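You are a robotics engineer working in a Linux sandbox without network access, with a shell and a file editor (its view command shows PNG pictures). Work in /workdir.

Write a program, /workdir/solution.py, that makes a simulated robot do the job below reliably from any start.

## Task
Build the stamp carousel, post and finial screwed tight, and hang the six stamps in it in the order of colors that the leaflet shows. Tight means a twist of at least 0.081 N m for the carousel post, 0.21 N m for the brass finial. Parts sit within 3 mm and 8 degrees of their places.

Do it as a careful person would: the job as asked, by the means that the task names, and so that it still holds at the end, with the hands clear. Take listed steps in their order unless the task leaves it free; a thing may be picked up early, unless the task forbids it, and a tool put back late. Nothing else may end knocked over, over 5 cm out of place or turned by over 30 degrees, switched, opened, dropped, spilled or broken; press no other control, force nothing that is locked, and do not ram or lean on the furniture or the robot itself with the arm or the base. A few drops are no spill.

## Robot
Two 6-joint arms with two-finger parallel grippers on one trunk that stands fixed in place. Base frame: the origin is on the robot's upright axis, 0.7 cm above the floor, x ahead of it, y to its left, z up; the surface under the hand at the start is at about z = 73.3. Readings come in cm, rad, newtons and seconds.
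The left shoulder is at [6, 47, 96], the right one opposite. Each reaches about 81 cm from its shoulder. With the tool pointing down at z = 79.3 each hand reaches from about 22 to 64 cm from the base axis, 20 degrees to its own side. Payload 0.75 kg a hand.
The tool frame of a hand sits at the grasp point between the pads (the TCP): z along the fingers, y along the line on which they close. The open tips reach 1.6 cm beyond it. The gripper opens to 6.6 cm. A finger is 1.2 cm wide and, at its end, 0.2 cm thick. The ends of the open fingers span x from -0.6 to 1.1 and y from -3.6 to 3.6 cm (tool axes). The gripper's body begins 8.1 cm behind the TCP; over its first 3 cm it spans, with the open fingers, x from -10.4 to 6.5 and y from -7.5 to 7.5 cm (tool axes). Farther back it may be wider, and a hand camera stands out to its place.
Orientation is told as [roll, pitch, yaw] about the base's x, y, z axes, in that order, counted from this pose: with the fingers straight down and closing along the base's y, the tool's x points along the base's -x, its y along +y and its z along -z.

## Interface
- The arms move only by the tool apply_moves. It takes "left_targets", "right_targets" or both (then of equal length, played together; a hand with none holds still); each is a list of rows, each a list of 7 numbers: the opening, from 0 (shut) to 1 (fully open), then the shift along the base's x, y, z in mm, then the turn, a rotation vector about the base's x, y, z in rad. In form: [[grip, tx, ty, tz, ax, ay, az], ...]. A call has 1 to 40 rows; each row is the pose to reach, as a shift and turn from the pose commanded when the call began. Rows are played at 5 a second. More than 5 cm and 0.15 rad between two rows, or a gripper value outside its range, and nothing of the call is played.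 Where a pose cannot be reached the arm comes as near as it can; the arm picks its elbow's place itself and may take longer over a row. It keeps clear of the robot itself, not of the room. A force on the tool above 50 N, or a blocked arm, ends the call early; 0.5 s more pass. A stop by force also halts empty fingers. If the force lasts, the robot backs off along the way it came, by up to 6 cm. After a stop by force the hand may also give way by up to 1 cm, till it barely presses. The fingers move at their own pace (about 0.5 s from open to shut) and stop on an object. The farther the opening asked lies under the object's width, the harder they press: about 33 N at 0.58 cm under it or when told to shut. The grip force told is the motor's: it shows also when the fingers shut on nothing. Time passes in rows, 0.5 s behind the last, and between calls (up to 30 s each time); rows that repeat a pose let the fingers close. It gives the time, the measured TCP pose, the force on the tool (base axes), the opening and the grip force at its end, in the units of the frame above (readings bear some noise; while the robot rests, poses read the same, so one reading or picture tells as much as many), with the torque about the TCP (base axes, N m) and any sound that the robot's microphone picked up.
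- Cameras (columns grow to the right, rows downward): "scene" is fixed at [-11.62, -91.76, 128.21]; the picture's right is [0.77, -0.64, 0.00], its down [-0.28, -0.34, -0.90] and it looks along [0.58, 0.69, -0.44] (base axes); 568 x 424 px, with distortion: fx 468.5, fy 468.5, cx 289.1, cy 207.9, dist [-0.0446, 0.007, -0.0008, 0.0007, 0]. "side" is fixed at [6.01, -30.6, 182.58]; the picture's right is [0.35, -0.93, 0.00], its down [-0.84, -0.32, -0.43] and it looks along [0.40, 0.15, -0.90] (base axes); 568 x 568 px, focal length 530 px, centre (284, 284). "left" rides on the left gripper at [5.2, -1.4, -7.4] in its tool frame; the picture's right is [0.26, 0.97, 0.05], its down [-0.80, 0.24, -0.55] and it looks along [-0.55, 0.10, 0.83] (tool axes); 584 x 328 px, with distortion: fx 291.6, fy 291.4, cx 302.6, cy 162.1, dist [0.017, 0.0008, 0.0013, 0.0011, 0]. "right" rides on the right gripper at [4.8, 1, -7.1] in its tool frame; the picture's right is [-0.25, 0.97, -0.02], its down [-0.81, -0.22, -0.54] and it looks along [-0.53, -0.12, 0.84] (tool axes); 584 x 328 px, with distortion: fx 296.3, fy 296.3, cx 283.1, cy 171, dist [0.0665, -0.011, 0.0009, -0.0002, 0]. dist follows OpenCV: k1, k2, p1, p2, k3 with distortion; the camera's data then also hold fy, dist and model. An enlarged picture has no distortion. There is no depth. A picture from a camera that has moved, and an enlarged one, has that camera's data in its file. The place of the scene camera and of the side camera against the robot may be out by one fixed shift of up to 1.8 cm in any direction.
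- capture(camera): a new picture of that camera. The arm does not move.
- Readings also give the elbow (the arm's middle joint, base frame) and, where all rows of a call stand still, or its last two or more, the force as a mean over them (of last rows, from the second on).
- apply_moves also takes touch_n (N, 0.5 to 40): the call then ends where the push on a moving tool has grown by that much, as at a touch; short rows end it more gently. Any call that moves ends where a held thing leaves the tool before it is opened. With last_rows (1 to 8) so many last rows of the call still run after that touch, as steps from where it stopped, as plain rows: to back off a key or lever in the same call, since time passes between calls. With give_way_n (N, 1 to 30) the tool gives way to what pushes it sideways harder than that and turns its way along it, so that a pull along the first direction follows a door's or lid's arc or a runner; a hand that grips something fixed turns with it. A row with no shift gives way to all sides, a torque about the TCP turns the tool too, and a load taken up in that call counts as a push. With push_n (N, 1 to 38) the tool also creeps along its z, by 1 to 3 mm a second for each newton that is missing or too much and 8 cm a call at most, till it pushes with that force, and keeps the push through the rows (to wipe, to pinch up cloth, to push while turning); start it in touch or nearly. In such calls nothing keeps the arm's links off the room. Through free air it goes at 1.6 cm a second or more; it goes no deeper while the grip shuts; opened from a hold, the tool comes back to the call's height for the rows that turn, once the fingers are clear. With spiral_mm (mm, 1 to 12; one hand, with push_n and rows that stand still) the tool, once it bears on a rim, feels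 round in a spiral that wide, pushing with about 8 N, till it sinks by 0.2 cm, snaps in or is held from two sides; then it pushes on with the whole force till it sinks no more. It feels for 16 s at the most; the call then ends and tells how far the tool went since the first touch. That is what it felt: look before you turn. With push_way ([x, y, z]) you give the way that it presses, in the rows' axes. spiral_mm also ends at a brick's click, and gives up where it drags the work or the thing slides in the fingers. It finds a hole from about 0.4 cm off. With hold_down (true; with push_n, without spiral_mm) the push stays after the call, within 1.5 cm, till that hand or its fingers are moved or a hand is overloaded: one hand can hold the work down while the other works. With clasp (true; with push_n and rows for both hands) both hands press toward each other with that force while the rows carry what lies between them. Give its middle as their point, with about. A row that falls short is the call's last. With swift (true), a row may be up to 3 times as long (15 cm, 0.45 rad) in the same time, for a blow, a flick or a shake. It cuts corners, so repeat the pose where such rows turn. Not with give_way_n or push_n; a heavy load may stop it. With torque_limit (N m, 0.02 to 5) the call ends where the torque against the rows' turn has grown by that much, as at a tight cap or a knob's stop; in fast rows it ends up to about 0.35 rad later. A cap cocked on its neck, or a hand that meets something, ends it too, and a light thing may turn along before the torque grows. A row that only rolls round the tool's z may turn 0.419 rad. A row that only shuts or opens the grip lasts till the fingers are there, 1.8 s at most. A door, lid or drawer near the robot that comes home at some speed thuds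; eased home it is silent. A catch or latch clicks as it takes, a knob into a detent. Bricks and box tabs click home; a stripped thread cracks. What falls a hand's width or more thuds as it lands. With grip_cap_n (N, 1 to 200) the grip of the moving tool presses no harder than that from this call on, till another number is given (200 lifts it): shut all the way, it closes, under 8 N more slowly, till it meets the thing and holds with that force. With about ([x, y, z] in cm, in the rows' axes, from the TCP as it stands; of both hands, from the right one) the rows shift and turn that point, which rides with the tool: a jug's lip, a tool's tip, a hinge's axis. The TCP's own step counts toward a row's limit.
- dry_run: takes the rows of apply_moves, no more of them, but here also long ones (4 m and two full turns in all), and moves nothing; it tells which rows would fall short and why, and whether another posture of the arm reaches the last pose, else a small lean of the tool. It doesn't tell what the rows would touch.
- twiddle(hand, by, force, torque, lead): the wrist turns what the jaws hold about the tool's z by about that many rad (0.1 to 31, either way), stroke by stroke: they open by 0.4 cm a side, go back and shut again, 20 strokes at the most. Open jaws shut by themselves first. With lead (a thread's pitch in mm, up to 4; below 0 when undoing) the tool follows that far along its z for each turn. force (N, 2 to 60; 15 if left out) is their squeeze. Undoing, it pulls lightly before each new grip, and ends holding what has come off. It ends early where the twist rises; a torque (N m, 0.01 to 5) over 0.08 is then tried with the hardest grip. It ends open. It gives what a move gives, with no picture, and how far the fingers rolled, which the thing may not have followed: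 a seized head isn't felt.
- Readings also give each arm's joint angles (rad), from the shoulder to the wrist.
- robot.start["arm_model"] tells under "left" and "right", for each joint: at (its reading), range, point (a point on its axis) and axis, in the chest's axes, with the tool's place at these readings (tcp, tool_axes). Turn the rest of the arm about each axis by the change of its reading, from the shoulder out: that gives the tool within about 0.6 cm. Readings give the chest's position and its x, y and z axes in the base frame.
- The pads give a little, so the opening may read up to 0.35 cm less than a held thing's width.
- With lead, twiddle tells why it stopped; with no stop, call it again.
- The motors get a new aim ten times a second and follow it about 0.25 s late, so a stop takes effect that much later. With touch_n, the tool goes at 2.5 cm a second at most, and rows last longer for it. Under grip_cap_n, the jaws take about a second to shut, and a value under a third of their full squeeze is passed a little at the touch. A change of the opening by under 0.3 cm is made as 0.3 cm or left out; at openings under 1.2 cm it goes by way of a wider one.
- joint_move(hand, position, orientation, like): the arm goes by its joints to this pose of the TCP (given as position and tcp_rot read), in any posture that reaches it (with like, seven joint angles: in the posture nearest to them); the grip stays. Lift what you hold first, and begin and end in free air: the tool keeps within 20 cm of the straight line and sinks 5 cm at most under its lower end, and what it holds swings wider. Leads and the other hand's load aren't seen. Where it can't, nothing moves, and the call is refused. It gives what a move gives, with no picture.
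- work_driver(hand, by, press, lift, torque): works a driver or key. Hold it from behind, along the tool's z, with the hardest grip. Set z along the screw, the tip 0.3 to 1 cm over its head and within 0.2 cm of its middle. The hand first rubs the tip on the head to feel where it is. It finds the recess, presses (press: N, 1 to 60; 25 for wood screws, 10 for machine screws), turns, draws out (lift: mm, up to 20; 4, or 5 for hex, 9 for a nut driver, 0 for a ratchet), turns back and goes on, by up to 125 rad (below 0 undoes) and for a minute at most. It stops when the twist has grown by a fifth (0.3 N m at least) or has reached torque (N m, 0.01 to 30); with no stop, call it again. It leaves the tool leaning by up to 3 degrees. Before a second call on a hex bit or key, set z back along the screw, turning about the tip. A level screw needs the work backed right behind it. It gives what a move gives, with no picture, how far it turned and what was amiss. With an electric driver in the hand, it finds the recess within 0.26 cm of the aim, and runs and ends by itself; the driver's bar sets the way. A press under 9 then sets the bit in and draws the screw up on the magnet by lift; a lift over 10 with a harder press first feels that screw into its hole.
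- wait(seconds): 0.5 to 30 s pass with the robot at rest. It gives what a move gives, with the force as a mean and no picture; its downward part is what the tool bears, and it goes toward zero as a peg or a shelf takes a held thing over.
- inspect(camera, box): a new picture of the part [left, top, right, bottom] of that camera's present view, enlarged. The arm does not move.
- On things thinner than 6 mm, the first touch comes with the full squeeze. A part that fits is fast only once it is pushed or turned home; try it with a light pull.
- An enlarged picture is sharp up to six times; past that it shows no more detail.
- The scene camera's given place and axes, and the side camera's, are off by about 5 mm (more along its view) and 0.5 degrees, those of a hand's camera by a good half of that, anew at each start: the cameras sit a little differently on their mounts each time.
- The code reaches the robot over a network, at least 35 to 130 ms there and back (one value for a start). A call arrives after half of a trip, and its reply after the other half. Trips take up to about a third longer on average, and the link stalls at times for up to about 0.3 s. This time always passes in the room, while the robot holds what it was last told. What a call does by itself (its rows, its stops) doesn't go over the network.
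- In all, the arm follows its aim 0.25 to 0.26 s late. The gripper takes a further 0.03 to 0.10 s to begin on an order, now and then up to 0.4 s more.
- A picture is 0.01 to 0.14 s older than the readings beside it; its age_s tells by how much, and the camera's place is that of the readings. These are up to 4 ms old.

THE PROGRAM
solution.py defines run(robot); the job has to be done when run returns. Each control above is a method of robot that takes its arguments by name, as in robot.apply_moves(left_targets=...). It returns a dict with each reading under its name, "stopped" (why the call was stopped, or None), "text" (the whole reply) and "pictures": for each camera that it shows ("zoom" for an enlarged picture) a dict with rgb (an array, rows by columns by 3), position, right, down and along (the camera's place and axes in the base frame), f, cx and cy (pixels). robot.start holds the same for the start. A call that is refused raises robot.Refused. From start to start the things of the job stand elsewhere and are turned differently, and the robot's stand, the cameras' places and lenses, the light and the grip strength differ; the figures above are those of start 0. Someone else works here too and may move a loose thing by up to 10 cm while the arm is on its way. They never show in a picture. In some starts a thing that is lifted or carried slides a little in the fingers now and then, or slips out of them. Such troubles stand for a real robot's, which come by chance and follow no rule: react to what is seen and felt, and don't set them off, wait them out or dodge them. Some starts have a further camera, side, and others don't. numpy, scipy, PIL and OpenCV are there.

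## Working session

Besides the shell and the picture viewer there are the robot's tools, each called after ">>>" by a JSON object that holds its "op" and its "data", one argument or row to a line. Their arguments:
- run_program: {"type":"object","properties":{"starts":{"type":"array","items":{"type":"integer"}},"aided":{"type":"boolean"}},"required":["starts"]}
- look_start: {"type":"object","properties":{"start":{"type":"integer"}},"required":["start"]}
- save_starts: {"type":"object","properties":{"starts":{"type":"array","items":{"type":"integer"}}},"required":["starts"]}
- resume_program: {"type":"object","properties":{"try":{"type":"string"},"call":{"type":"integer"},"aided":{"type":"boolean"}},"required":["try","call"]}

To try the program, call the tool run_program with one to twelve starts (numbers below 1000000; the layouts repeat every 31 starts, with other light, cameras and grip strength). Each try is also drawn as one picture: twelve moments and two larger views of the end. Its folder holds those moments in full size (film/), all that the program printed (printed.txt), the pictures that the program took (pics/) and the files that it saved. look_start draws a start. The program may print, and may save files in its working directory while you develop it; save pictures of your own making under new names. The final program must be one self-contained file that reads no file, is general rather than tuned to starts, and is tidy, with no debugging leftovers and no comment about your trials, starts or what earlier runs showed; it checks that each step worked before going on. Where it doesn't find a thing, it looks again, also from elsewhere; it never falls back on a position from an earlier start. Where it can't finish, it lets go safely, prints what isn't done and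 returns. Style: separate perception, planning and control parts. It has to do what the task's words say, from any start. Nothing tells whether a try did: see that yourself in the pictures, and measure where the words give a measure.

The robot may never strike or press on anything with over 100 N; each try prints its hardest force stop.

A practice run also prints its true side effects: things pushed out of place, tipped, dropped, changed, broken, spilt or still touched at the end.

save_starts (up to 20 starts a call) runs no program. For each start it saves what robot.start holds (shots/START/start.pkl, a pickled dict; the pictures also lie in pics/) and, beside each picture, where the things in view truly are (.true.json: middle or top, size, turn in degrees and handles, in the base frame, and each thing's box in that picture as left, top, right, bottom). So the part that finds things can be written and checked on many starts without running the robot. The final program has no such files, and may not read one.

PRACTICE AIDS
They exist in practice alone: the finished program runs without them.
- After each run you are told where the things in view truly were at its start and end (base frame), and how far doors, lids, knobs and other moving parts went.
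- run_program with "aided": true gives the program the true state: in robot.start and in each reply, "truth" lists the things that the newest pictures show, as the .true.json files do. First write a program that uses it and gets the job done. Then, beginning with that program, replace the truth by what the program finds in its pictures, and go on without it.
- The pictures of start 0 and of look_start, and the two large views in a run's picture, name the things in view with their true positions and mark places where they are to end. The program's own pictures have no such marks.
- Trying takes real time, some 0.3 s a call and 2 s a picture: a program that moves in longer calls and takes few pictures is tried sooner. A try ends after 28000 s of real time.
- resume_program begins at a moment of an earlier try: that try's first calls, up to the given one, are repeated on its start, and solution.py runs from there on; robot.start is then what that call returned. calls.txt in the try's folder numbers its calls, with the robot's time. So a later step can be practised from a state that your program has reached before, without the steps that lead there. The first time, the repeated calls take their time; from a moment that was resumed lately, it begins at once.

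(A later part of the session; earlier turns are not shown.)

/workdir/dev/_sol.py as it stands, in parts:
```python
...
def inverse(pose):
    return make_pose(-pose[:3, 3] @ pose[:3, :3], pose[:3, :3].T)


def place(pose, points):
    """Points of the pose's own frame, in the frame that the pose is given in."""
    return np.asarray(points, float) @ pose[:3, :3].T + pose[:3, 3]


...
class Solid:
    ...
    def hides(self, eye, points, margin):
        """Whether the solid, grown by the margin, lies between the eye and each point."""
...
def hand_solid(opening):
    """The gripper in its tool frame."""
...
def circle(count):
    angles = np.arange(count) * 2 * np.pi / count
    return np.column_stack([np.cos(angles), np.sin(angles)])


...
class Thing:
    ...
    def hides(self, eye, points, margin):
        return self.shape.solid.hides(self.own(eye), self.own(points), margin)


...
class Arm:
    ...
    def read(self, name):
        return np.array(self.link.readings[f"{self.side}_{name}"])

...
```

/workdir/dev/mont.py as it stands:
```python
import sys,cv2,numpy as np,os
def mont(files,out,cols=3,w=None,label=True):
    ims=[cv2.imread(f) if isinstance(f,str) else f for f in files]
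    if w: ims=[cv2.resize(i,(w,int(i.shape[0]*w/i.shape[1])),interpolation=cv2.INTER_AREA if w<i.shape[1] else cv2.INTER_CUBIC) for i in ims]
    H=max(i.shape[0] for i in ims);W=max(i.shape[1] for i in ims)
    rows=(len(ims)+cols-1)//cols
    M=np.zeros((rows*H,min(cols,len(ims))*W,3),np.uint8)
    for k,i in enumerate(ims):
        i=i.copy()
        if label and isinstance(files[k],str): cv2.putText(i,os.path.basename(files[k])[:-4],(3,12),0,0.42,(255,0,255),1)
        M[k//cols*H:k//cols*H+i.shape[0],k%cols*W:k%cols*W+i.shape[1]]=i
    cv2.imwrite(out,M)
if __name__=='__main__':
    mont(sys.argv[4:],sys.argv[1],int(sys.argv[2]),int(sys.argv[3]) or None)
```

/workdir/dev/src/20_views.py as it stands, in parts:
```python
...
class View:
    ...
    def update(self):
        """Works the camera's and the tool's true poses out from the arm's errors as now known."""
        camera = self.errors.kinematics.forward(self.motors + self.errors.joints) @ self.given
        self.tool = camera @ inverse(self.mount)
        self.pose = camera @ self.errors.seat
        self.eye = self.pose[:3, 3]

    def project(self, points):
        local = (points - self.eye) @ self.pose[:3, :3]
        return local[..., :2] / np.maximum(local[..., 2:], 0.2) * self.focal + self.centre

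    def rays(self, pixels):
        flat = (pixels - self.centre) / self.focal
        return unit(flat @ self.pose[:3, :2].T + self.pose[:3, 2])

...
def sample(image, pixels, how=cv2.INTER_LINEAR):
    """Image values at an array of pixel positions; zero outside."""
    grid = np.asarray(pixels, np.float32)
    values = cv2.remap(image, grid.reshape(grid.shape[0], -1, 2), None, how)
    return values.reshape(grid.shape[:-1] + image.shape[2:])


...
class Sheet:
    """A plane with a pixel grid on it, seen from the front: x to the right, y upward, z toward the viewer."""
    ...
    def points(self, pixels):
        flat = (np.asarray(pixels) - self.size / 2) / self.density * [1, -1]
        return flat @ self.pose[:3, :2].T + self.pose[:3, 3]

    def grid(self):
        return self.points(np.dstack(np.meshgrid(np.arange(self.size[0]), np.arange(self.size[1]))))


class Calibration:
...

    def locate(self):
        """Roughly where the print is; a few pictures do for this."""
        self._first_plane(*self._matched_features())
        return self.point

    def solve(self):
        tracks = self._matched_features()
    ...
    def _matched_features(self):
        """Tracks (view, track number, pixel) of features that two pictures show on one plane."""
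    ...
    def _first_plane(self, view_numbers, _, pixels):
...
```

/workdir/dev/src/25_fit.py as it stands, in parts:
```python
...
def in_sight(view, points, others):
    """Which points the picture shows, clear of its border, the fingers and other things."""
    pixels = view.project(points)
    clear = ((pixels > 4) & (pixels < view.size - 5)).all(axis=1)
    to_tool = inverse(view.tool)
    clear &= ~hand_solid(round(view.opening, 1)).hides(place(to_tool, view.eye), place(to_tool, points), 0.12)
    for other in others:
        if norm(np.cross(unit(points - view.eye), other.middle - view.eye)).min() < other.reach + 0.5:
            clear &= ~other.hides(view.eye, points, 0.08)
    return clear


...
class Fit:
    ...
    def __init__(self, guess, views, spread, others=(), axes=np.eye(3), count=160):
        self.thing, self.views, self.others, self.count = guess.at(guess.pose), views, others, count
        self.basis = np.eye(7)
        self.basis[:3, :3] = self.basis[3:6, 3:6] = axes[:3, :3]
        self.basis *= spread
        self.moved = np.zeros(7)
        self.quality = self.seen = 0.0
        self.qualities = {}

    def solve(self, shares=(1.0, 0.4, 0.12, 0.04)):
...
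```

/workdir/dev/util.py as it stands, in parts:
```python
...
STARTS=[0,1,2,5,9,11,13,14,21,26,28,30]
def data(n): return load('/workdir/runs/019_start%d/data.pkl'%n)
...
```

View /workdir/view/a.png

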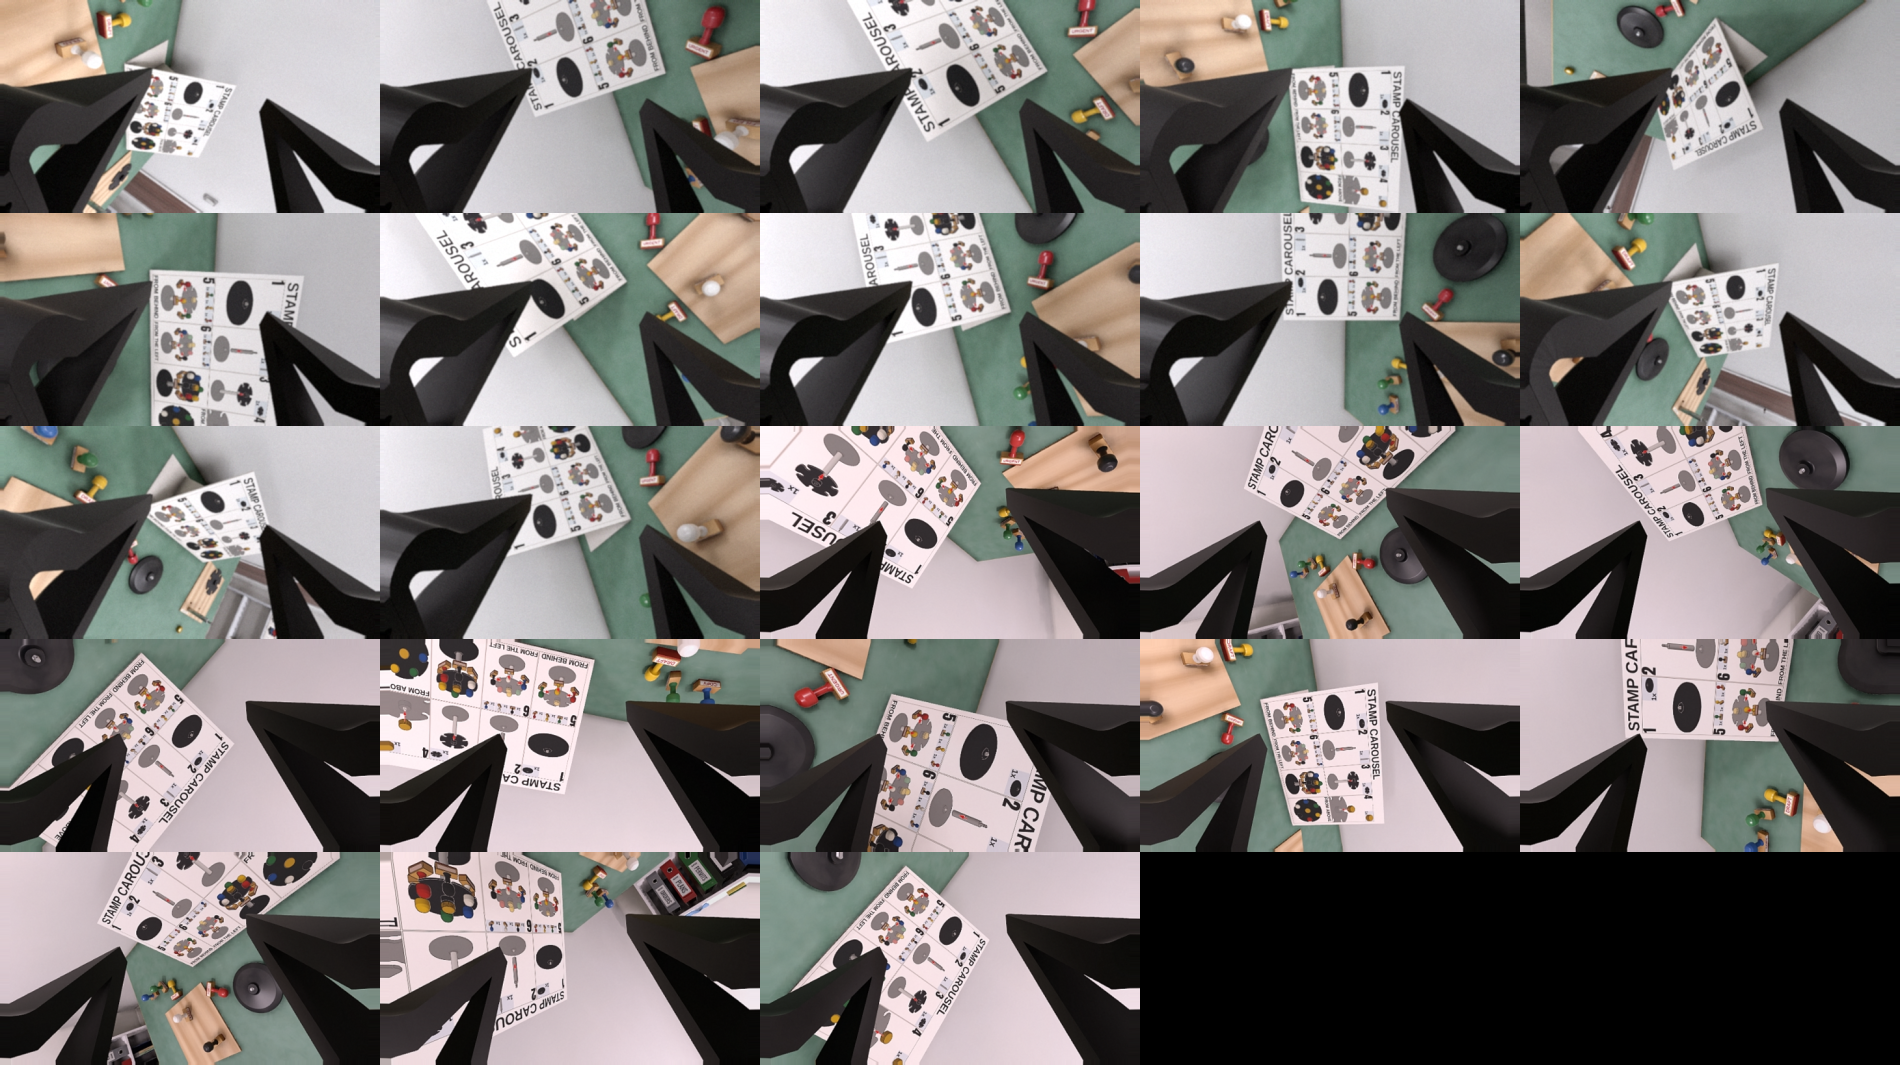

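```bash
cd /workdir/dev; python3 - <<'E'
s=open('src/20_views.py').read()
s=s.replace('''    def locate(self):
        """Roughly where the print is; a few pictures do for this."""
        self._first_plane(*self._matched_features())
        return self.point

''','')
open('src/20_views.py','w').write(s)
E
cat > src/30_leaflet.py <<'E'
# ======================================================================================
# Perception: the leaflet
# ======================================================================================

def print_spot(views, guess):
    """Roughly where the pictures see small dark marks on a white ground."""
    normal, moment = 0.05 * np.eye(3), 0.05 * guess
    for view in views:
        ground = cv2.morphologyEx(view.rgb, cv2.MORPH_CLOSE, np.ones((7, 7))).astype(float)
        low, high = ground.min(axis=2), ground.max(axis=2)
        rows, columns = np.nonzero((low > 110) & (low > 0.75 * high) & (view.rgb.max(axis=2) < 0.65 * high))
        if len(rows) > 150:
            ray = view.rays(np.array([np.median(columns), np.median(rows)]))
            across = np.eye(3) - np.outer(ray, ray)
            normal, moment = normal + across, moment + across @ view.eye
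    return np.linalg.solve(normal, moment)


def laid_flat(view, grid, others=()):
    """A picture's colours on a grid of points, and where on the grid they are in sight."""
    coarse = grid[1::3, 1::3]
    clear = in_sight(view, coarse.reshape(-1, 3), others).reshape(coarse.shape[:2]).astype(np.uint8)
    clear = cv2.resize(cv2.erode(clear, np.ones((3, 3))), grid.shape[1::-1]) > 0
    return sample(view.rgb, view.project(grid)).astype(np.float32), clear


def masked_median(images, masks):
    """The median, cell by cell, of those images whose mask is set; zero where none is."""
    ranked = np.sort(np.where(masks[..., None], images, np.inf), axis=0)
    median = np.take_along_axis(ranked, (masks.sum(axis=0) // 2)[None, ..., None], axis=0)[0]
    return np.where(np.isfinite(median), median, 0).astype(np.float32)


E
python3 - <<'E'
s=open('/workdir/dev/src/25_fit.py').read()
s=s.replace('''    clear &= ~hand_solid(round(view.opening, 1)).hides(place(to_tool, view.eye), place(to_tool, points), 0.12)
''','''    hand = hand_solid(round(view.opening, 1))
    clear[clear] = ~hand.hides(place(to_tool, view.eye), place(to_tool, points[clear]), 0.12)
''').replace('''            clear &= ~other.hides(view.eye, points, 0.08)''','''            clear[clear] = ~other.hides(view.eye, points[clear], 0.08)''').replace("        self.qualities = {}\n","")
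open('/workdir/dev/src/25_fit.py','w').write(s)
E
cat > t5.py <<'E'
from util import *
ims=[]
for n in STARTS:
    c,S,T,A=data(n);t=T['carousel leaflet'];t0=time.time()
    sh=Sheet(c.point,c.normal,(60,42),8);g=sh.grid()
    F,M=map(np.array,zip(*[laid_flat(v,g) for v in c.views]))
    im=masked_median(F,M).astype(np.uint8)[:,:,::-1].copy()
    for p in (place(inverse(sh.pose),c.marks)[:,:2]*[1,-1]*8+sh.size/2): cv2.circle(im,tuple(p.astype(int)),1,(255,0,255),-1)
    ims.append(im)
    for a in A: a.errors.values=np.zeros(12)
    for v in c.views: v.update()
    print(n,time.time()-t0,[print_spot(c.views[:k],np.array([68,0,86.]))-t['centre'] for k in (1,2,4,23)],t['size'],t['foot_top_z'])
mont(ims,'../view/a.png',4,480)
E
python3 t5.py 2>&1 | sed 's/array//g'
```

```text
0 0.5883240699768066 [([-3.87,  8.23,  0.4 ]), ([-3.14,  7.16,  4.56]), ([1.15, 5.93, 5.72]), ([-0.05,  6.34,  3.05])] [42.0, 19.3, 26.5] [73.3, 99.8]
1 0.58933424949646 [([-1.45,  1.78, -0.99]), ([-2.27,  2.55,  1.65]), ([0.42, 2.52, 1.65]), ([2.23, 3.14, 0.24])] [42.0, 19.3, 26.5] [74.2, 100.7]
2 0.5163273811340332 [([-6.93, 10.16,  1.46]), ([-3.76,  7.18,  0.31]), ([0.07, 6.6 , 1.68]), ([0.02, 6.43, 3.92])] [42.0, 19.3, 26.5] [73.7, 100.3]
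5 0.439786434173584 [([-12.77,  11.35,   2.37]), ([-11.9 ,  12.52,   6.33]), ([-14.46,  11.41,   6.81]), ([-2.51,  7.  ,  4.35])] [42.0, 19.3, 26.5] [74.7, 101.3]
9 0.471951961517334 [([-9.94, 13.58,  0.03]), ([-6.85, 10.37,  2.15]), ([-0.99,  5.6 ,  1.01]), ([1.13, 5.98, 4.48])] [42.0, 19.3, 26.5] [74.4, 101.0]
11 0.4622015953063965 [([-8.03,  7.32,  6.42]), ([-12.69,   8.55,   5.21]), ([-4.26,  3.89,  5.06]), ([-1.38,  3.38,  2.24])] [42.0, 19.3, 26.5] [73.8, 100.3]
13 0.4844210147857666 [([-3.16, 12.6 ,  0.29]), ([ 4.23,  8.17, -0.95]), ([ 4.98,  7.98, -0.53]), ([ 6.77,  5.51, -0.75])] [42.0, 19.3, 26.5] [74.9, 101.4]
14 0.43604063987731934 [([-3.12, 11.56,  0.39]), ([-4.61, 11.66, -1.52]), ([-0.1 ,  8.67, -0.97]), ([ 4.03,  5.88, -1.84])] [42.0, 19.3, 26.5] [73.8, 100.4]
21 0.43463563919067383 [([-4.56, 13.81, -0.03]), ([3.91, 6.04, 0.88]), ([3.47, 5.27, 2.57]), ([3.02, 5.85, 3.6 ])] [42.0, 19.3, 26.5] [73.5, 100.0]
26 0.4562680721282959 [([-10.14,  12.29,   1.35]), ([-9.56, 10.1 ,  0.14]), ([-5.78,  7.94,  1.88]), ([-3.42,  5.36,  0.7 ])] [42.0, 19.3, 26.5] [73.4, 99.9]
28 0.44704699516296387 [([-2.33,  7.73,  1.31]), ([0.74, 5.58, 2.94]), ([-0.89,  7.07,  2.89]), ([0.28, 5.99, 2.47])] [42.0, 19.3, 26.5] [73.6, 100.2]
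30 0.49536585807800293 [([-6.18,  8.56,  1.59]), ([-0.61,  5.25,  1.93]), ([-0.06,  6.16,  2.21]), ([0.85, 5.21, 1.06])] [42.0, 19.3, 26.5] [74.2, 100.8]
```

View /workdir/view/a.png

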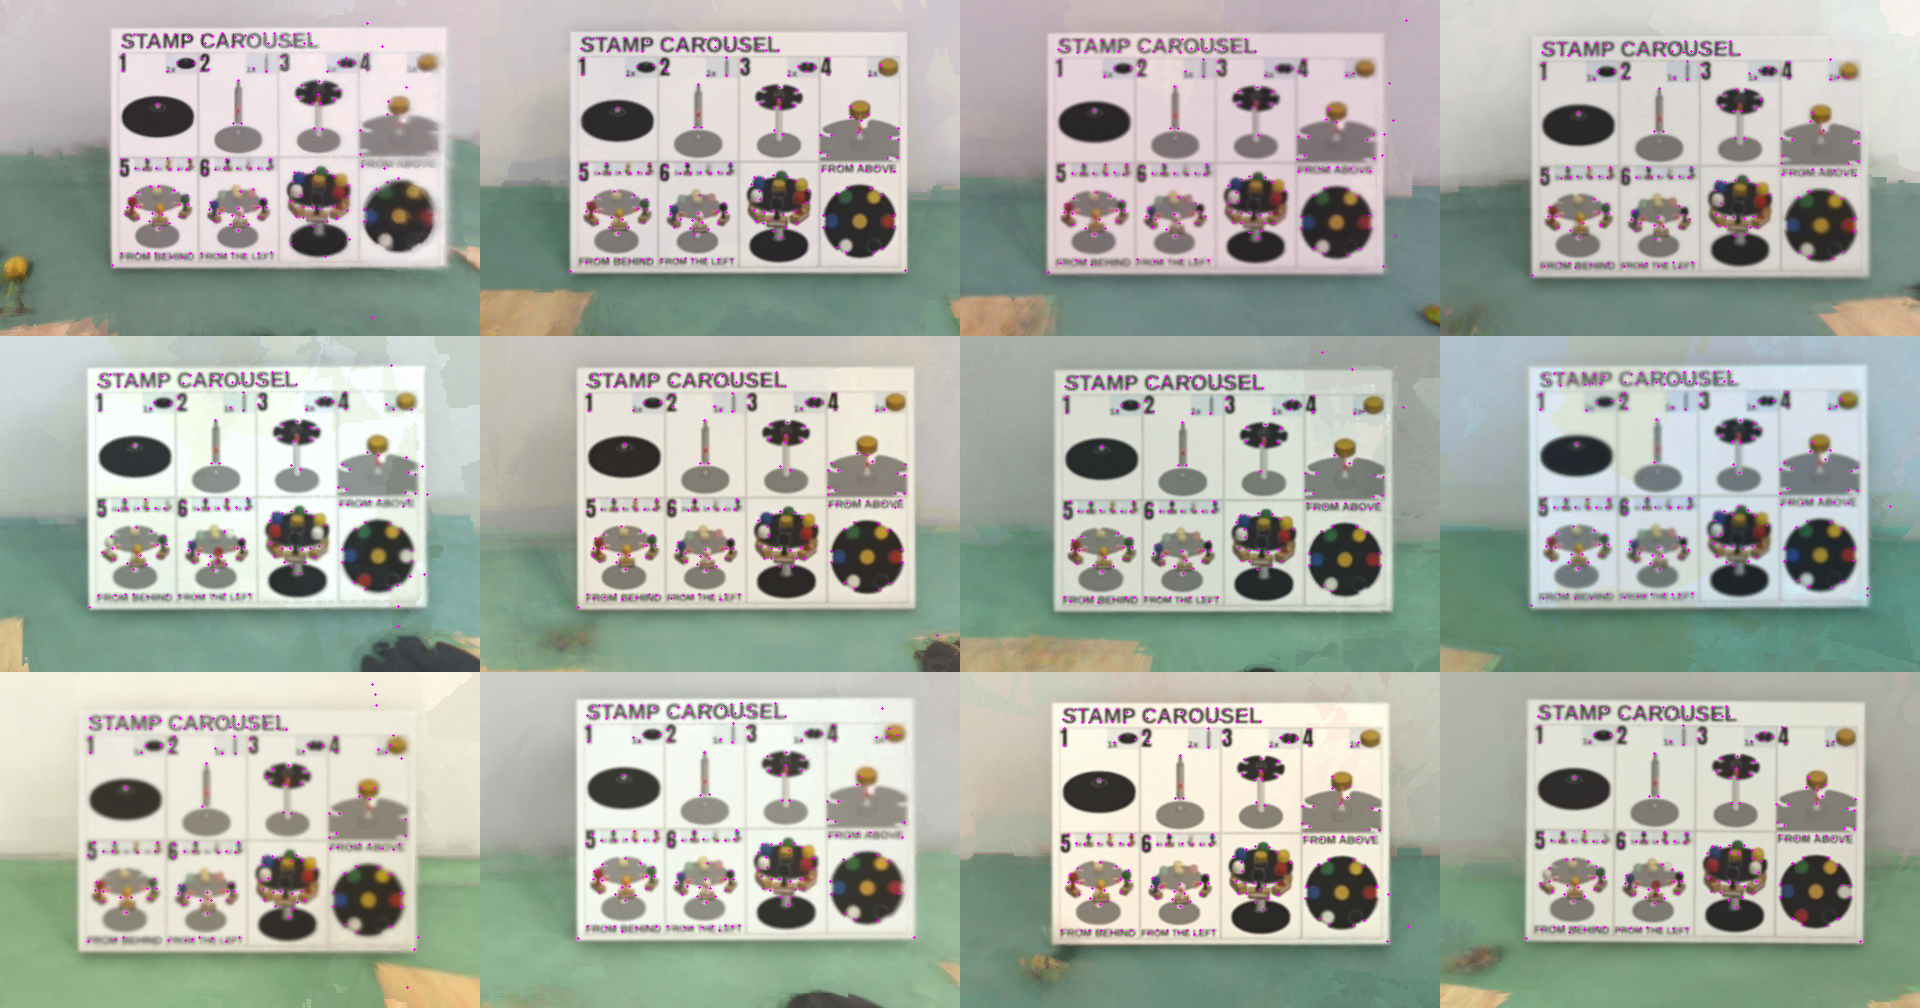

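```bash
cd /workdir/dev && ls -la . src && cat build.sh && cat src/00_head.py src/10_geom.py src/15_shapes.py
```

```text
.:
total 192
drwxr-xr-x 3 agent agent  4096 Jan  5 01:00 .
drwxr-xr-x 9 agent agent  4096 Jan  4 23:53 ..
-rw-r--r-- 1 agent agent 50934 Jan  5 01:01 _sol.py
-rw-r--r-- 1 agent agent  2630 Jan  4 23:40 base0.py
-rwxr-xr-x 1 agent agent   185 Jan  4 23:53 build.sh
-rw-r--r-- 1 agent agent  1719 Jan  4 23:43 fitk.py
-rw-r--r-- 1 agent agent  1614 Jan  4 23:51 fitk2.py
-rw-r--r-- 1 agent agent  1898 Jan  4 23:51 fric.py
-rw-r--r-- 1 agent agent  2117 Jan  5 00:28 h_log.py
-rw-r--r-- 1 agent agent  2994 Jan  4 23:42 leafpose.py
-rw-r--r-- 1 agent agent   811 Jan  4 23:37 mont.py
-rw-r--r-- 1 agent agent  1111 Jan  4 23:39 s2.py
drwxr-xr-x 2 agent agent  4096 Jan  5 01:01 src
-rw-r--r-- 1 agent agent  1753 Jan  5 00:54 stiff.py
-rw-r--r-- 1 agent agent  2003 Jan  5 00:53 stiff2.py
-rw-r--r-- 1 agent agent   780 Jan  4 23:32 summ.py
-rw-r--r-- 1 agent agent   923 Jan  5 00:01 t1.py
-rw-r--r-- 1 agent agent  1137 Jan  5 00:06 t2.py
-rw-r--r-- 1 agent agent  1784 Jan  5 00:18 t3.py
-rw-r--r-- 1 agent agent   819 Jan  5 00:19 t4.py
-rw-r--r-- 1 agent agent   665 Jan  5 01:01 t5.py
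-rw-r--r-- 1 agent agent   838 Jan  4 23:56 t_cal.py
-rw-r--r-- 1 agent agent   230 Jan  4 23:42 tmpl.py
-rw-r--r-- 1 agent agent  2035 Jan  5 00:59 util.py
-rw-r--r-- 1 agent agent   320 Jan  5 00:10 vw.py
-rw-r--r-- 1 agent agent  1721 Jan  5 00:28 x1.py
-rw-r--r-- 1 agent agent  1358 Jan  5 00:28 x2.py
-rw-r--r-- 1 agent agent  2304 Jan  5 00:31 x3.py
-rw-r--r-- 1 agent agent  2160 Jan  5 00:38 x4.py
-rw-r--r-- 1 agent agent  1676 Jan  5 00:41 x5.py
-rw-r--r-- 1 agent agent  1351 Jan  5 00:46 x6.py
-rw-r--r-- 1 agent agent   988 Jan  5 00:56 x7.py
-rw-r--r-- 1 agent agent  3793 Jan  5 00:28 x_common.py
-rw-r--r-- 1 agent agent  3607 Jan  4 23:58 x_geo.py
-rw-r--r-- 1 agent agent  1656 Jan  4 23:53 x_settle.py
-rw-r--r-- 1 agent agent   122 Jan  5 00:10 xm.sh

src:
total 76
drwxr-xr-x 2 agent agent  4096 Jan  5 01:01 .
drwxr-xr-x 3 agent agent  4096 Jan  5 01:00 ..
-rw-r--r-- 1 agent agent   712 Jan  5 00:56 00_head.py
-rw-r--r-- 1 agent agent  6812 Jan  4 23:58 10_geom.py
-rw-r--r-- 1 agent agent  7206 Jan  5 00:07 15_shapes.py
-rw-r--r-- 1 agent agent 10321 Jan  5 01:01 20_views.py
-rw-r--r-- 1 agent agent  7577 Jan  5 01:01 25_fit.py
-rw-r--r-- 1 agent agent  1705 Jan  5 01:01 30_leaflet.py
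-rw-r--r-- 1 agent agent  4207 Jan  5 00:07 40_plan.py
-rw-r--r-- 1 agent agent  2417 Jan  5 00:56 42_viewpoints.py
-rw-r--r-- 1 agent agent  9977 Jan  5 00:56 50_arm.py
#!/bin/bash
# usage: build.sh [extra files appended]
cd /workdir/dev; cat src/*.py "$@" > /workdir/solution.py; python3 -m py_compile /workdir/solution.py && wc -l /workdir/solution.py
"""Builds the stamp carousel and hangs the six stamps in the leaflet's order of colours.

The file has five parts: geometry, perception, planning, control and the job itself.
Lengths are in cm, angles in rad, poses are 4 x 4 matrices in the base frame.
"""
import functools
import itertools

import cv2
import numpy as np
from scipy.optimize import least_squares, linear_sum_assignment
from scipy.spatial import ConvexHull
from scipy.spatial.transform import Rotation

SIDES = ("left", "right")
OUTWARD = {"left": 1.0, "right": -1.0}
COLOURS = ("red", "yellow", "green", "blue", "white", "black")
UP = np.array([0.0, 0.0, 1.0])
FULL_OPENING = 6.6


class Trouble(Exception):
    """A step did not work out."""


# ======================================================================================
# Geometry
# ======================================================================================

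def norm(vector):
    return np.linalg.norm(vector, axis=-1)


def unit(vector):
    vector = np.asarray(vector, float)
    return vector / np.maximum(norm(vector), 1e-12)[..., None]


def wrap(angle, period=2 * np.pi):
    return (angle + period / 2) % period - period / 2


def heading(angle):
    """The level unit vector at this azimuth."""
    return np.array([np.cos(angle), np.sin(angle), 0.0])


def azimuth(vector):
    return np.arctan2(vector[1], vector[0])


def rotation(vector):
    return cv2.Rodrigues(np.asarray(vector, float))[0]


def rotation_vector(matrix):
    return Rotation.from_matrix(matrix[..., :3, :3]).as_rotvec()


def make_pose(position=(0, 0, 0), axes=np.eye(3)):
    pose = np.eye(4)
    pose[:3, :3] = axes[:3, :3]
    pose[:3, 3] = position
    return pose


def inverse(pose):
    return make_pose(-pose[:3, 3] @ pose[:3, :3], pose[:3, :3].T)


def place(pose, points):
    """Points of the pose's own frame, in the frame that the pose is given in."""
    return np.asarray(points, float) @ pose[:3, :3].T + pose[:3, 3]


def shifted(pose, shift):
    return make_pose(pose[:3, 3] + shift, pose)


def turned(pose, vector, about=None):
    """The pose after a turn by a rotation vector about a point (its own origin if none)."""
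    about = pose[:3, 3] if about is None else about
    turn = rotation(vector)
    return make_pose(about + turn @ (pose[:3, 3] - about), turn @ pose[:3, :3])


def turn_onto(direction, goal):
    """The rotation vector of the least turn that lays one direction on another."""
    cross = np.cross(direction, goal)
    return unit(cross) * np.arctan2(norm(cross), np.dot(direction, goal))


def lean(pose, direction=UP):
    """The angle between a pose's z axis and a direction."""
    return np.arccos(np.clip(pose[:3, 2] @ direction, -1, 1))


def upright(position, yaw=0.0):
    return make_pose(position, rotation(UP * yaw))


def tool_axes(yaw, tilt=0.0, roll=0.0):
    """Tool axes: fingers down, then raised by tilt toward the azimuth yaw, then rolled about themselves."""
    return rotation(UP * yaw) @ rotation([0, np.pi - tilt, 0]) @ rotation(UP * roll)


def between(start, goal, shares):
    """Poses on the straight way from start to goal."""
    shares = np.asarray(shares, float)[:, None]
    poses = np.tile(np.eye(4), (len(shares), 1, 1))
    turn = rotation_vector(goal[:3, :3] @ start[:3, :3].T)
    poses[:, :3, :3] = Rotation.from_rotvec(shares * turn).as_matrix() @ start[:3, :3]
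    poses[:, :3, 3] = start[:3, 3] + shares * (goal[:3, 3] - start[:3, 3])
    return poses


def axis_turns(axis, angles):
    """Rotation matrices about the y (1) or z (2) axis for an array of angles."""
    angles = np.asarray(angles, float)
    i, j = (axis + 1) % 3, (axis + 2) % 3
    matrices = np.zeros(angles.shape + (3, 3))
    matrices[..., axis, axis] = 1
    matrices[..., i, i] = matrices[..., j, j] = np.cos(angles)
    matrices[..., j, i] = np.sin(angles)
    matrices[..., i, j] = -matrices[..., j, i]
    return matrices


class Kinematics:
    """One arm: waist, shoulder, elbow and a roll-pitch-roll wrist. Works on arrays of postures, too."""

    JOINTS = [0, 1, 3, 4, 5, 6]

    def __init__(self, model, chest):
        points = np.array(model["point"]) + chest
        self.limits = np.array(model["range"])[self.JOINTS]
        self.mirror = np.sign(model["axis"][0][2])
        self.shoulder = points[1]
        upper = points[3] - points[1]
        self.upper_arm = norm(upper)
        self.crook = np.arctan2(upper @ heading(self.mirror * model["at"][0]), upper[2]) - model["at"][1]
        self.forearm = norm(points[5] - points[3])
        self.hand = norm(np.array(model["tcp"]) + chest - points[5])

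    def _forearm_axes(self, q):
        return axis_turns(2, self.mirror * q[..., 0]) @ axis_turns(1, q[..., 1] + q[..., 2])

    def elbow_and_wrist(self, q):
        upper = axis_turns(2, self.mirror * q[..., 0]) @ axis_turns(1, q[..., 1] + self.crook)
        elbow = self.shoulder + self.upper_arm * upper[..., 2]
        return elbow, elbow + self.forearm * self._forearm_axes(q)[..., 2]

    def forward(self, q):
        q = np.asarray(q, float)
        pose = np.zeros(q.shape[:-1] + (4, 4))
        pose[..., :3, :3] = (self._forearm_axes(q) @ axis_turns(2, self.mirror * q[..., 3])
                             @ axis_turns(1, q[..., 4]) @ axis_turns(2, self.mirror * q[..., 5]))
        pose[..., :3, 3] = self.elbow_and_wrist(q)[1] + self.hand * pose[..., :3, 2]
        pose[..., 3, 3] = 1
        return pose

    def solve(self, pose, near=np.zeros(6)):
        """Joint angles for a tool pose, elbow up, with the forearm's roll nearest to that of `near`."""
        wrist = pose[..., :3, 3] - self.hand * pose[..., :3, 2] - self.shoulder
        a, b, reach = self.upper_arm, self.forearm, norm(wrist)
        bend = np.arccos(np.clip((reach ** 2 - a * a - b * b) / (2 * a * b), -1, 1))
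        q = np.zeros(pose.shape[:-2] + (6,))
        q[..., 0] = self.mirror * np.arctan2(wrist[..., 1], wrist[..., 0])
        q[..., 1] = np.arccos(wrist[..., 2] / reach) - np.arctan2(b * np.sin(bend), a + b * np.cos(bend)) - self.crook
        q[..., 2] = bend + self.crook
        rest = np.swapaxes(self._forearm_axes(q), -1, -2) @ pose[..., :3, :3]
        q[..., 3] = self.mirror * np.arctan2(rest[..., 1, 2], rest[..., 0, 2])
        q[..., 4] = np.arccos(np.clip(rest[..., 2, 2], -1, 1))
        q[..., 5] = self.mirror * np.arctan2(rest[..., 2, 1], -rest[..., 2, 0])
        flipped = wrap(q * [1, 1, 1, 1, -1, 1] + [0, 0, 0, np.pi, 0, np.pi])
        return np.where((abs(flipped[..., 3] - near[3]) < abs(q[..., 3] - near[3]))[..., None], flipped, q)

    def follow(self, poses, start):
        """Postures along a chain of poses, each the nearest to the one before."""
        postures = [start]
        for pose in poses:
            postures.append(self.solve(pose, postures[-1]))
        return np.array(postures[1:])

    def slack(self, q):
        """How far a posture is from the joints' ends and from a stretched arm; negative if it is no good."""
        room = np.minimum(q - self.limits[:, 0], self.limits[:, 1] - q).min(axis=-1)
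        return np.minimum(room - 0.12, q[..., 2] - self.crook - 0.42)

    def jacobian(self, q, point):
        """Shift of a point of the tool's frame, and turn of the tool, for a small turn of each joint."""
        here, moved = self.forward(q), self.forward(q + 1e-5 * np.eye(6))
        shift = moved[:, :3, :3] @ point + moved[:, :3, 3] - place(here, point)
        return np.hstack([shift, rotation_vector(moved[:, :3, :3] @ here[:3, :3].T)]).T / 1e-5


# ======================================================================================
# Geometry: the shapes of the parts and of the hand
# ======================================================================================

class Solid:
    """A union of convex pieces, each given by its corners."""

    def __init__(self, pieces):
        planes = [np.unique(ConvexHull(piece).equations.round(4), axis=0) for piece in pieces]
        self.corners = np.vstack(pieces)
        self.planes = np.vstack(planes)
        self.firsts = np.cumsum([0] + [len(own) for own in planes[:-1]])

    def _heights(self, points):
        return points @ self.planes[:, :3].T + self.planes[:, 3]

    def distance(self, points):
        """A lower bound of each point's distance from the solid; negative inside."""
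        return np.maximum.reduceat(self._heights(points), self.firsts, axis=-1).min(axis=-1)

    def hides(self, eye, points, margin):
        """Whether the solid, grown by the margin, lies between the eye and each point."""
        here, there = self._heights(points) - margin, self._heights(eye) - margin
        crossing = here / np.where(here == there, 1.0, here - there)
        enters = np.where(here > 0, np.where(there < 0, crossing, 2.0), 0.0)
        leaves = np.where((here <= 0) & (there > 0), crossing, 1.0)
        return (np.maximum.reduceat(enters, self.firsts, axis=-1)
                < np.minimum.reduceat(leaves, self.firsts, axis=-1)).any(axis=-1)


def box(xs, ys, zs):
    return np.array(list(itertools.product(xs, ys, zs)), float)


@functools.lru_cache(maxsize=None)
def hand_solid(opening):
    """The gripper in its tool frame."""
    sections = [(1.62, -0.15, 0.9, 0.0, 0.2), (-3.1, -2.2, 2.05, 0.5, 2.6),
                (-4.5, -2.85, 2.95, 0.65, 2.85), (-7.2, -2.1, 2.1, 0.8, 2.85)]
    fingers = [np.vstack([box((x0, x1), side * (opening / 2 + np.array([y0, y1])), [z])
                          for z, x0, x1, y0, y1 in run])
               for side in (-1, 1) for run in (sections[:2], sections[1:])]
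    return Solid(fingers + [box((-1.9, 1.9), (-7.6, 7.6), (-9.7, -7.2)), box((-4, 2.5), (-3, 3), (-22, -8.4)),
                            box((-10.8, -4), (-2.5, 2.5), (-13.8, -9.4))])


HAND_CAMERA = Solid([box((2, 6.7), (-2.6, 2.6), (-9.4, -6.8))])


def circle(count):
    angles = np.arange(count) * 2 * np.pi / count
    return np.column_stack([np.cos(angles), np.sin(angles)])


def loft(outline, profile):
    """Rings of points: an outline, scaled and raised by each (factor, height) of the profile."""
    return np.array([[(factor * x, factor * y, z) for x, y in outline] for factor, z in profile])


def lathe(*profile):
    return loft(circle(72 if max(radius for radius, _ in profile) > 3 else 36), profile)


def slab(length, width, low, high):
    return loft(np.array([(1, 1), (-1, 1), (-1, -1), (1, -1)]) * [length / 2, width / 2], [(1, low), (1, high)])


class Shape:
    """A part at its usual size, about its z axis with its underside at z = 0."""

    def __init__(self, *lofts):
        edges = []
        for rings in lofts:
            onward = np.roll(rings, -1, axis=1)
            walls = unit(np.cross((onward - rings)[:-1], np.diff(rings, axis=0)))
            cap = np.tile(UP, (1, rings.shape[1], 1))
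            faces = np.vstack([-cap, walls, cap])
            edges += [np.stack([rings, onward, faces[:-1], faces[1:]], axis=2),
                      np.stack([rings[:-1], rings[1:], np.roll(walls, 1, axis=1), walls], axis=2)]
        self.starts, self.ends, *self.faces = np.vstack([own.reshape(-1, 4, 3) for own in edges]).swapaxes(0, 1)
        self.sharp = np.sum(self.faces[0] * self.faces[1], axis=1) < 0.5
        coarse = [rings[:, ::3 if rings.shape[1] > 4 else 1] for rings in lofts if len(rings) > 1]
        self.solid = Solid([rings.reshape(-1, 3) for rings in coarse])
        self.height = self.starts[:, 2].max()
        self.radius = norm(self.starts[:, :2]).max()
        dense = np.vstack([self.starts + share * (self.ends - self.starts) for share in np.linspace(0, 1, 16)])
        self.skin = dense[np.unique(np.round(dense / 0.7), axis=0, return_index=True)[1]]

    def edges_seen(self, eye):
        """The starts and ends of the edges that face the eye, and which of them are on the outline."""
        one, other = (np.sum((eye - self.starts) * faces, axis=1) > 0 for faces in self.faces)
        seen = (one != other) | (one & self.sharp)
        return self.starts[seen], self.ends[seen], (one != other)[seen]


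SEAT_RADIUS, DISC_RADIUS, PLATE_TOP, HUB_TOP = 5.2, 6.8, 0.4, 1.6
BOSS_TOP, POST_SHOULDER, KNOB_UNDERSIDE = 2.3, 10.5, 4.3


def disc_outline():
    half = [(SEAT_RADIUS + 0.76 * np.cos(a), 0.76 * np.sin(a)) for a in np.radians([167, 141, 115, 89, 52])]
    half += [(6.2, 0.6)] + [DISC_RADIUS * heading(a)[:2] for a in np.radians([8, 14, 20, 27])]
    sector = np.vstack([np.array(half[::-1]) * [1, -1], half])
    return np.vstack([sector @ rotation(UP * k * np.pi / 3)[:2, :2].T for k in range(6)])


SHAPES = {
    "foot": Shape(lathe((6.25, 0), (6.2, 0.75), (5.0, 1.3), (1.5, 1.6)), lathe((1.38, 1.6), (1.2, BOSS_TOP)),
                  lathe((0.4, BOSS_TOP), (0.4, 2.9), (0.29, 3.1))),
    "post": Shape(lathe((0.9, 0), (0.9, POST_SHOULDER - 0.08), (0.82, POST_SHOULDER)),
                  lathe((0.4, POST_SHOULDER), (0.4, 12.6), (0.29, 12.8)), lathe((0.42, 0))),
    "disc": Shape(loft(disc_outline(), [(1, 0), (1, PLATE_TOP)]), lathe((1.3, PLATE_TOP), (1.3, HUB_TOP)),
                  lathe((0.43, HUB_TOP)), lathe((0.43, 0))),
    "finial": Shape(lathe((0.9, 0), (0.9, 0.3)), lathe((1.38, 0.3), (1.38, 1.45), (1.12, 1.75), (0.2, 2.0)),
                    lathe((0.42, 0))),
    "stamp": Shape(slab(4.2, 1.8, 0, 0.3), slab(4.36, 1.96, 0.32, 1.68), slab(3.9, 2.0, 0.45, 1.55),
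                   lathe((0.8, 1.7), (0.5, 2.2)), lathe((0.5, 2.2), (0.5, KNOB_UNDERSIDE)),
                   lathe((1.1, KNOB_UNDERSIDE), (1.25, 4.6), (1.25, 5.75), (0.97, 6.4), (0.48, 6.7))),
}


class Thing:
    """A part of the job; its pose is None while it is not known."""

    def __init__(self, name, scale=1.0, pose=None):
        self.name, self.scale, self.pose = name, scale, pose
        self.kind = "stamp" if name in COLOURS else name
        self.shape = SHAPES[self.kind]

    def __str__(self):
        return f"the {self.name} stamp" if self.kind == "stamp" else f"the {self.name}"

    def at(self, pose):
        return Thing(self.name, self.scale, pose)

    def points(self, own):
        return place(self.pose, np.asarray(own) * self.scale)

    def own(self, points):
        return place(inverse(self.pose), points) / self.scale

    def level(self, height):
        """The point of its axis at this height of the shape."""
        return self.points(UP * height)

    @property
    def middle(self):
        return self.level(self.shape.height / 2)

    @property
    def skin(self):
        return self.points(self.shape.skin)

    @property
    def reach(self):
        return self.scale * np.hypot(self.shape.radius, self.shape.height / 2)

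    def hides(self, eye, points, margin):
        return self.shape.solid.hides(self.own(eye), self.own(points), margin)
```

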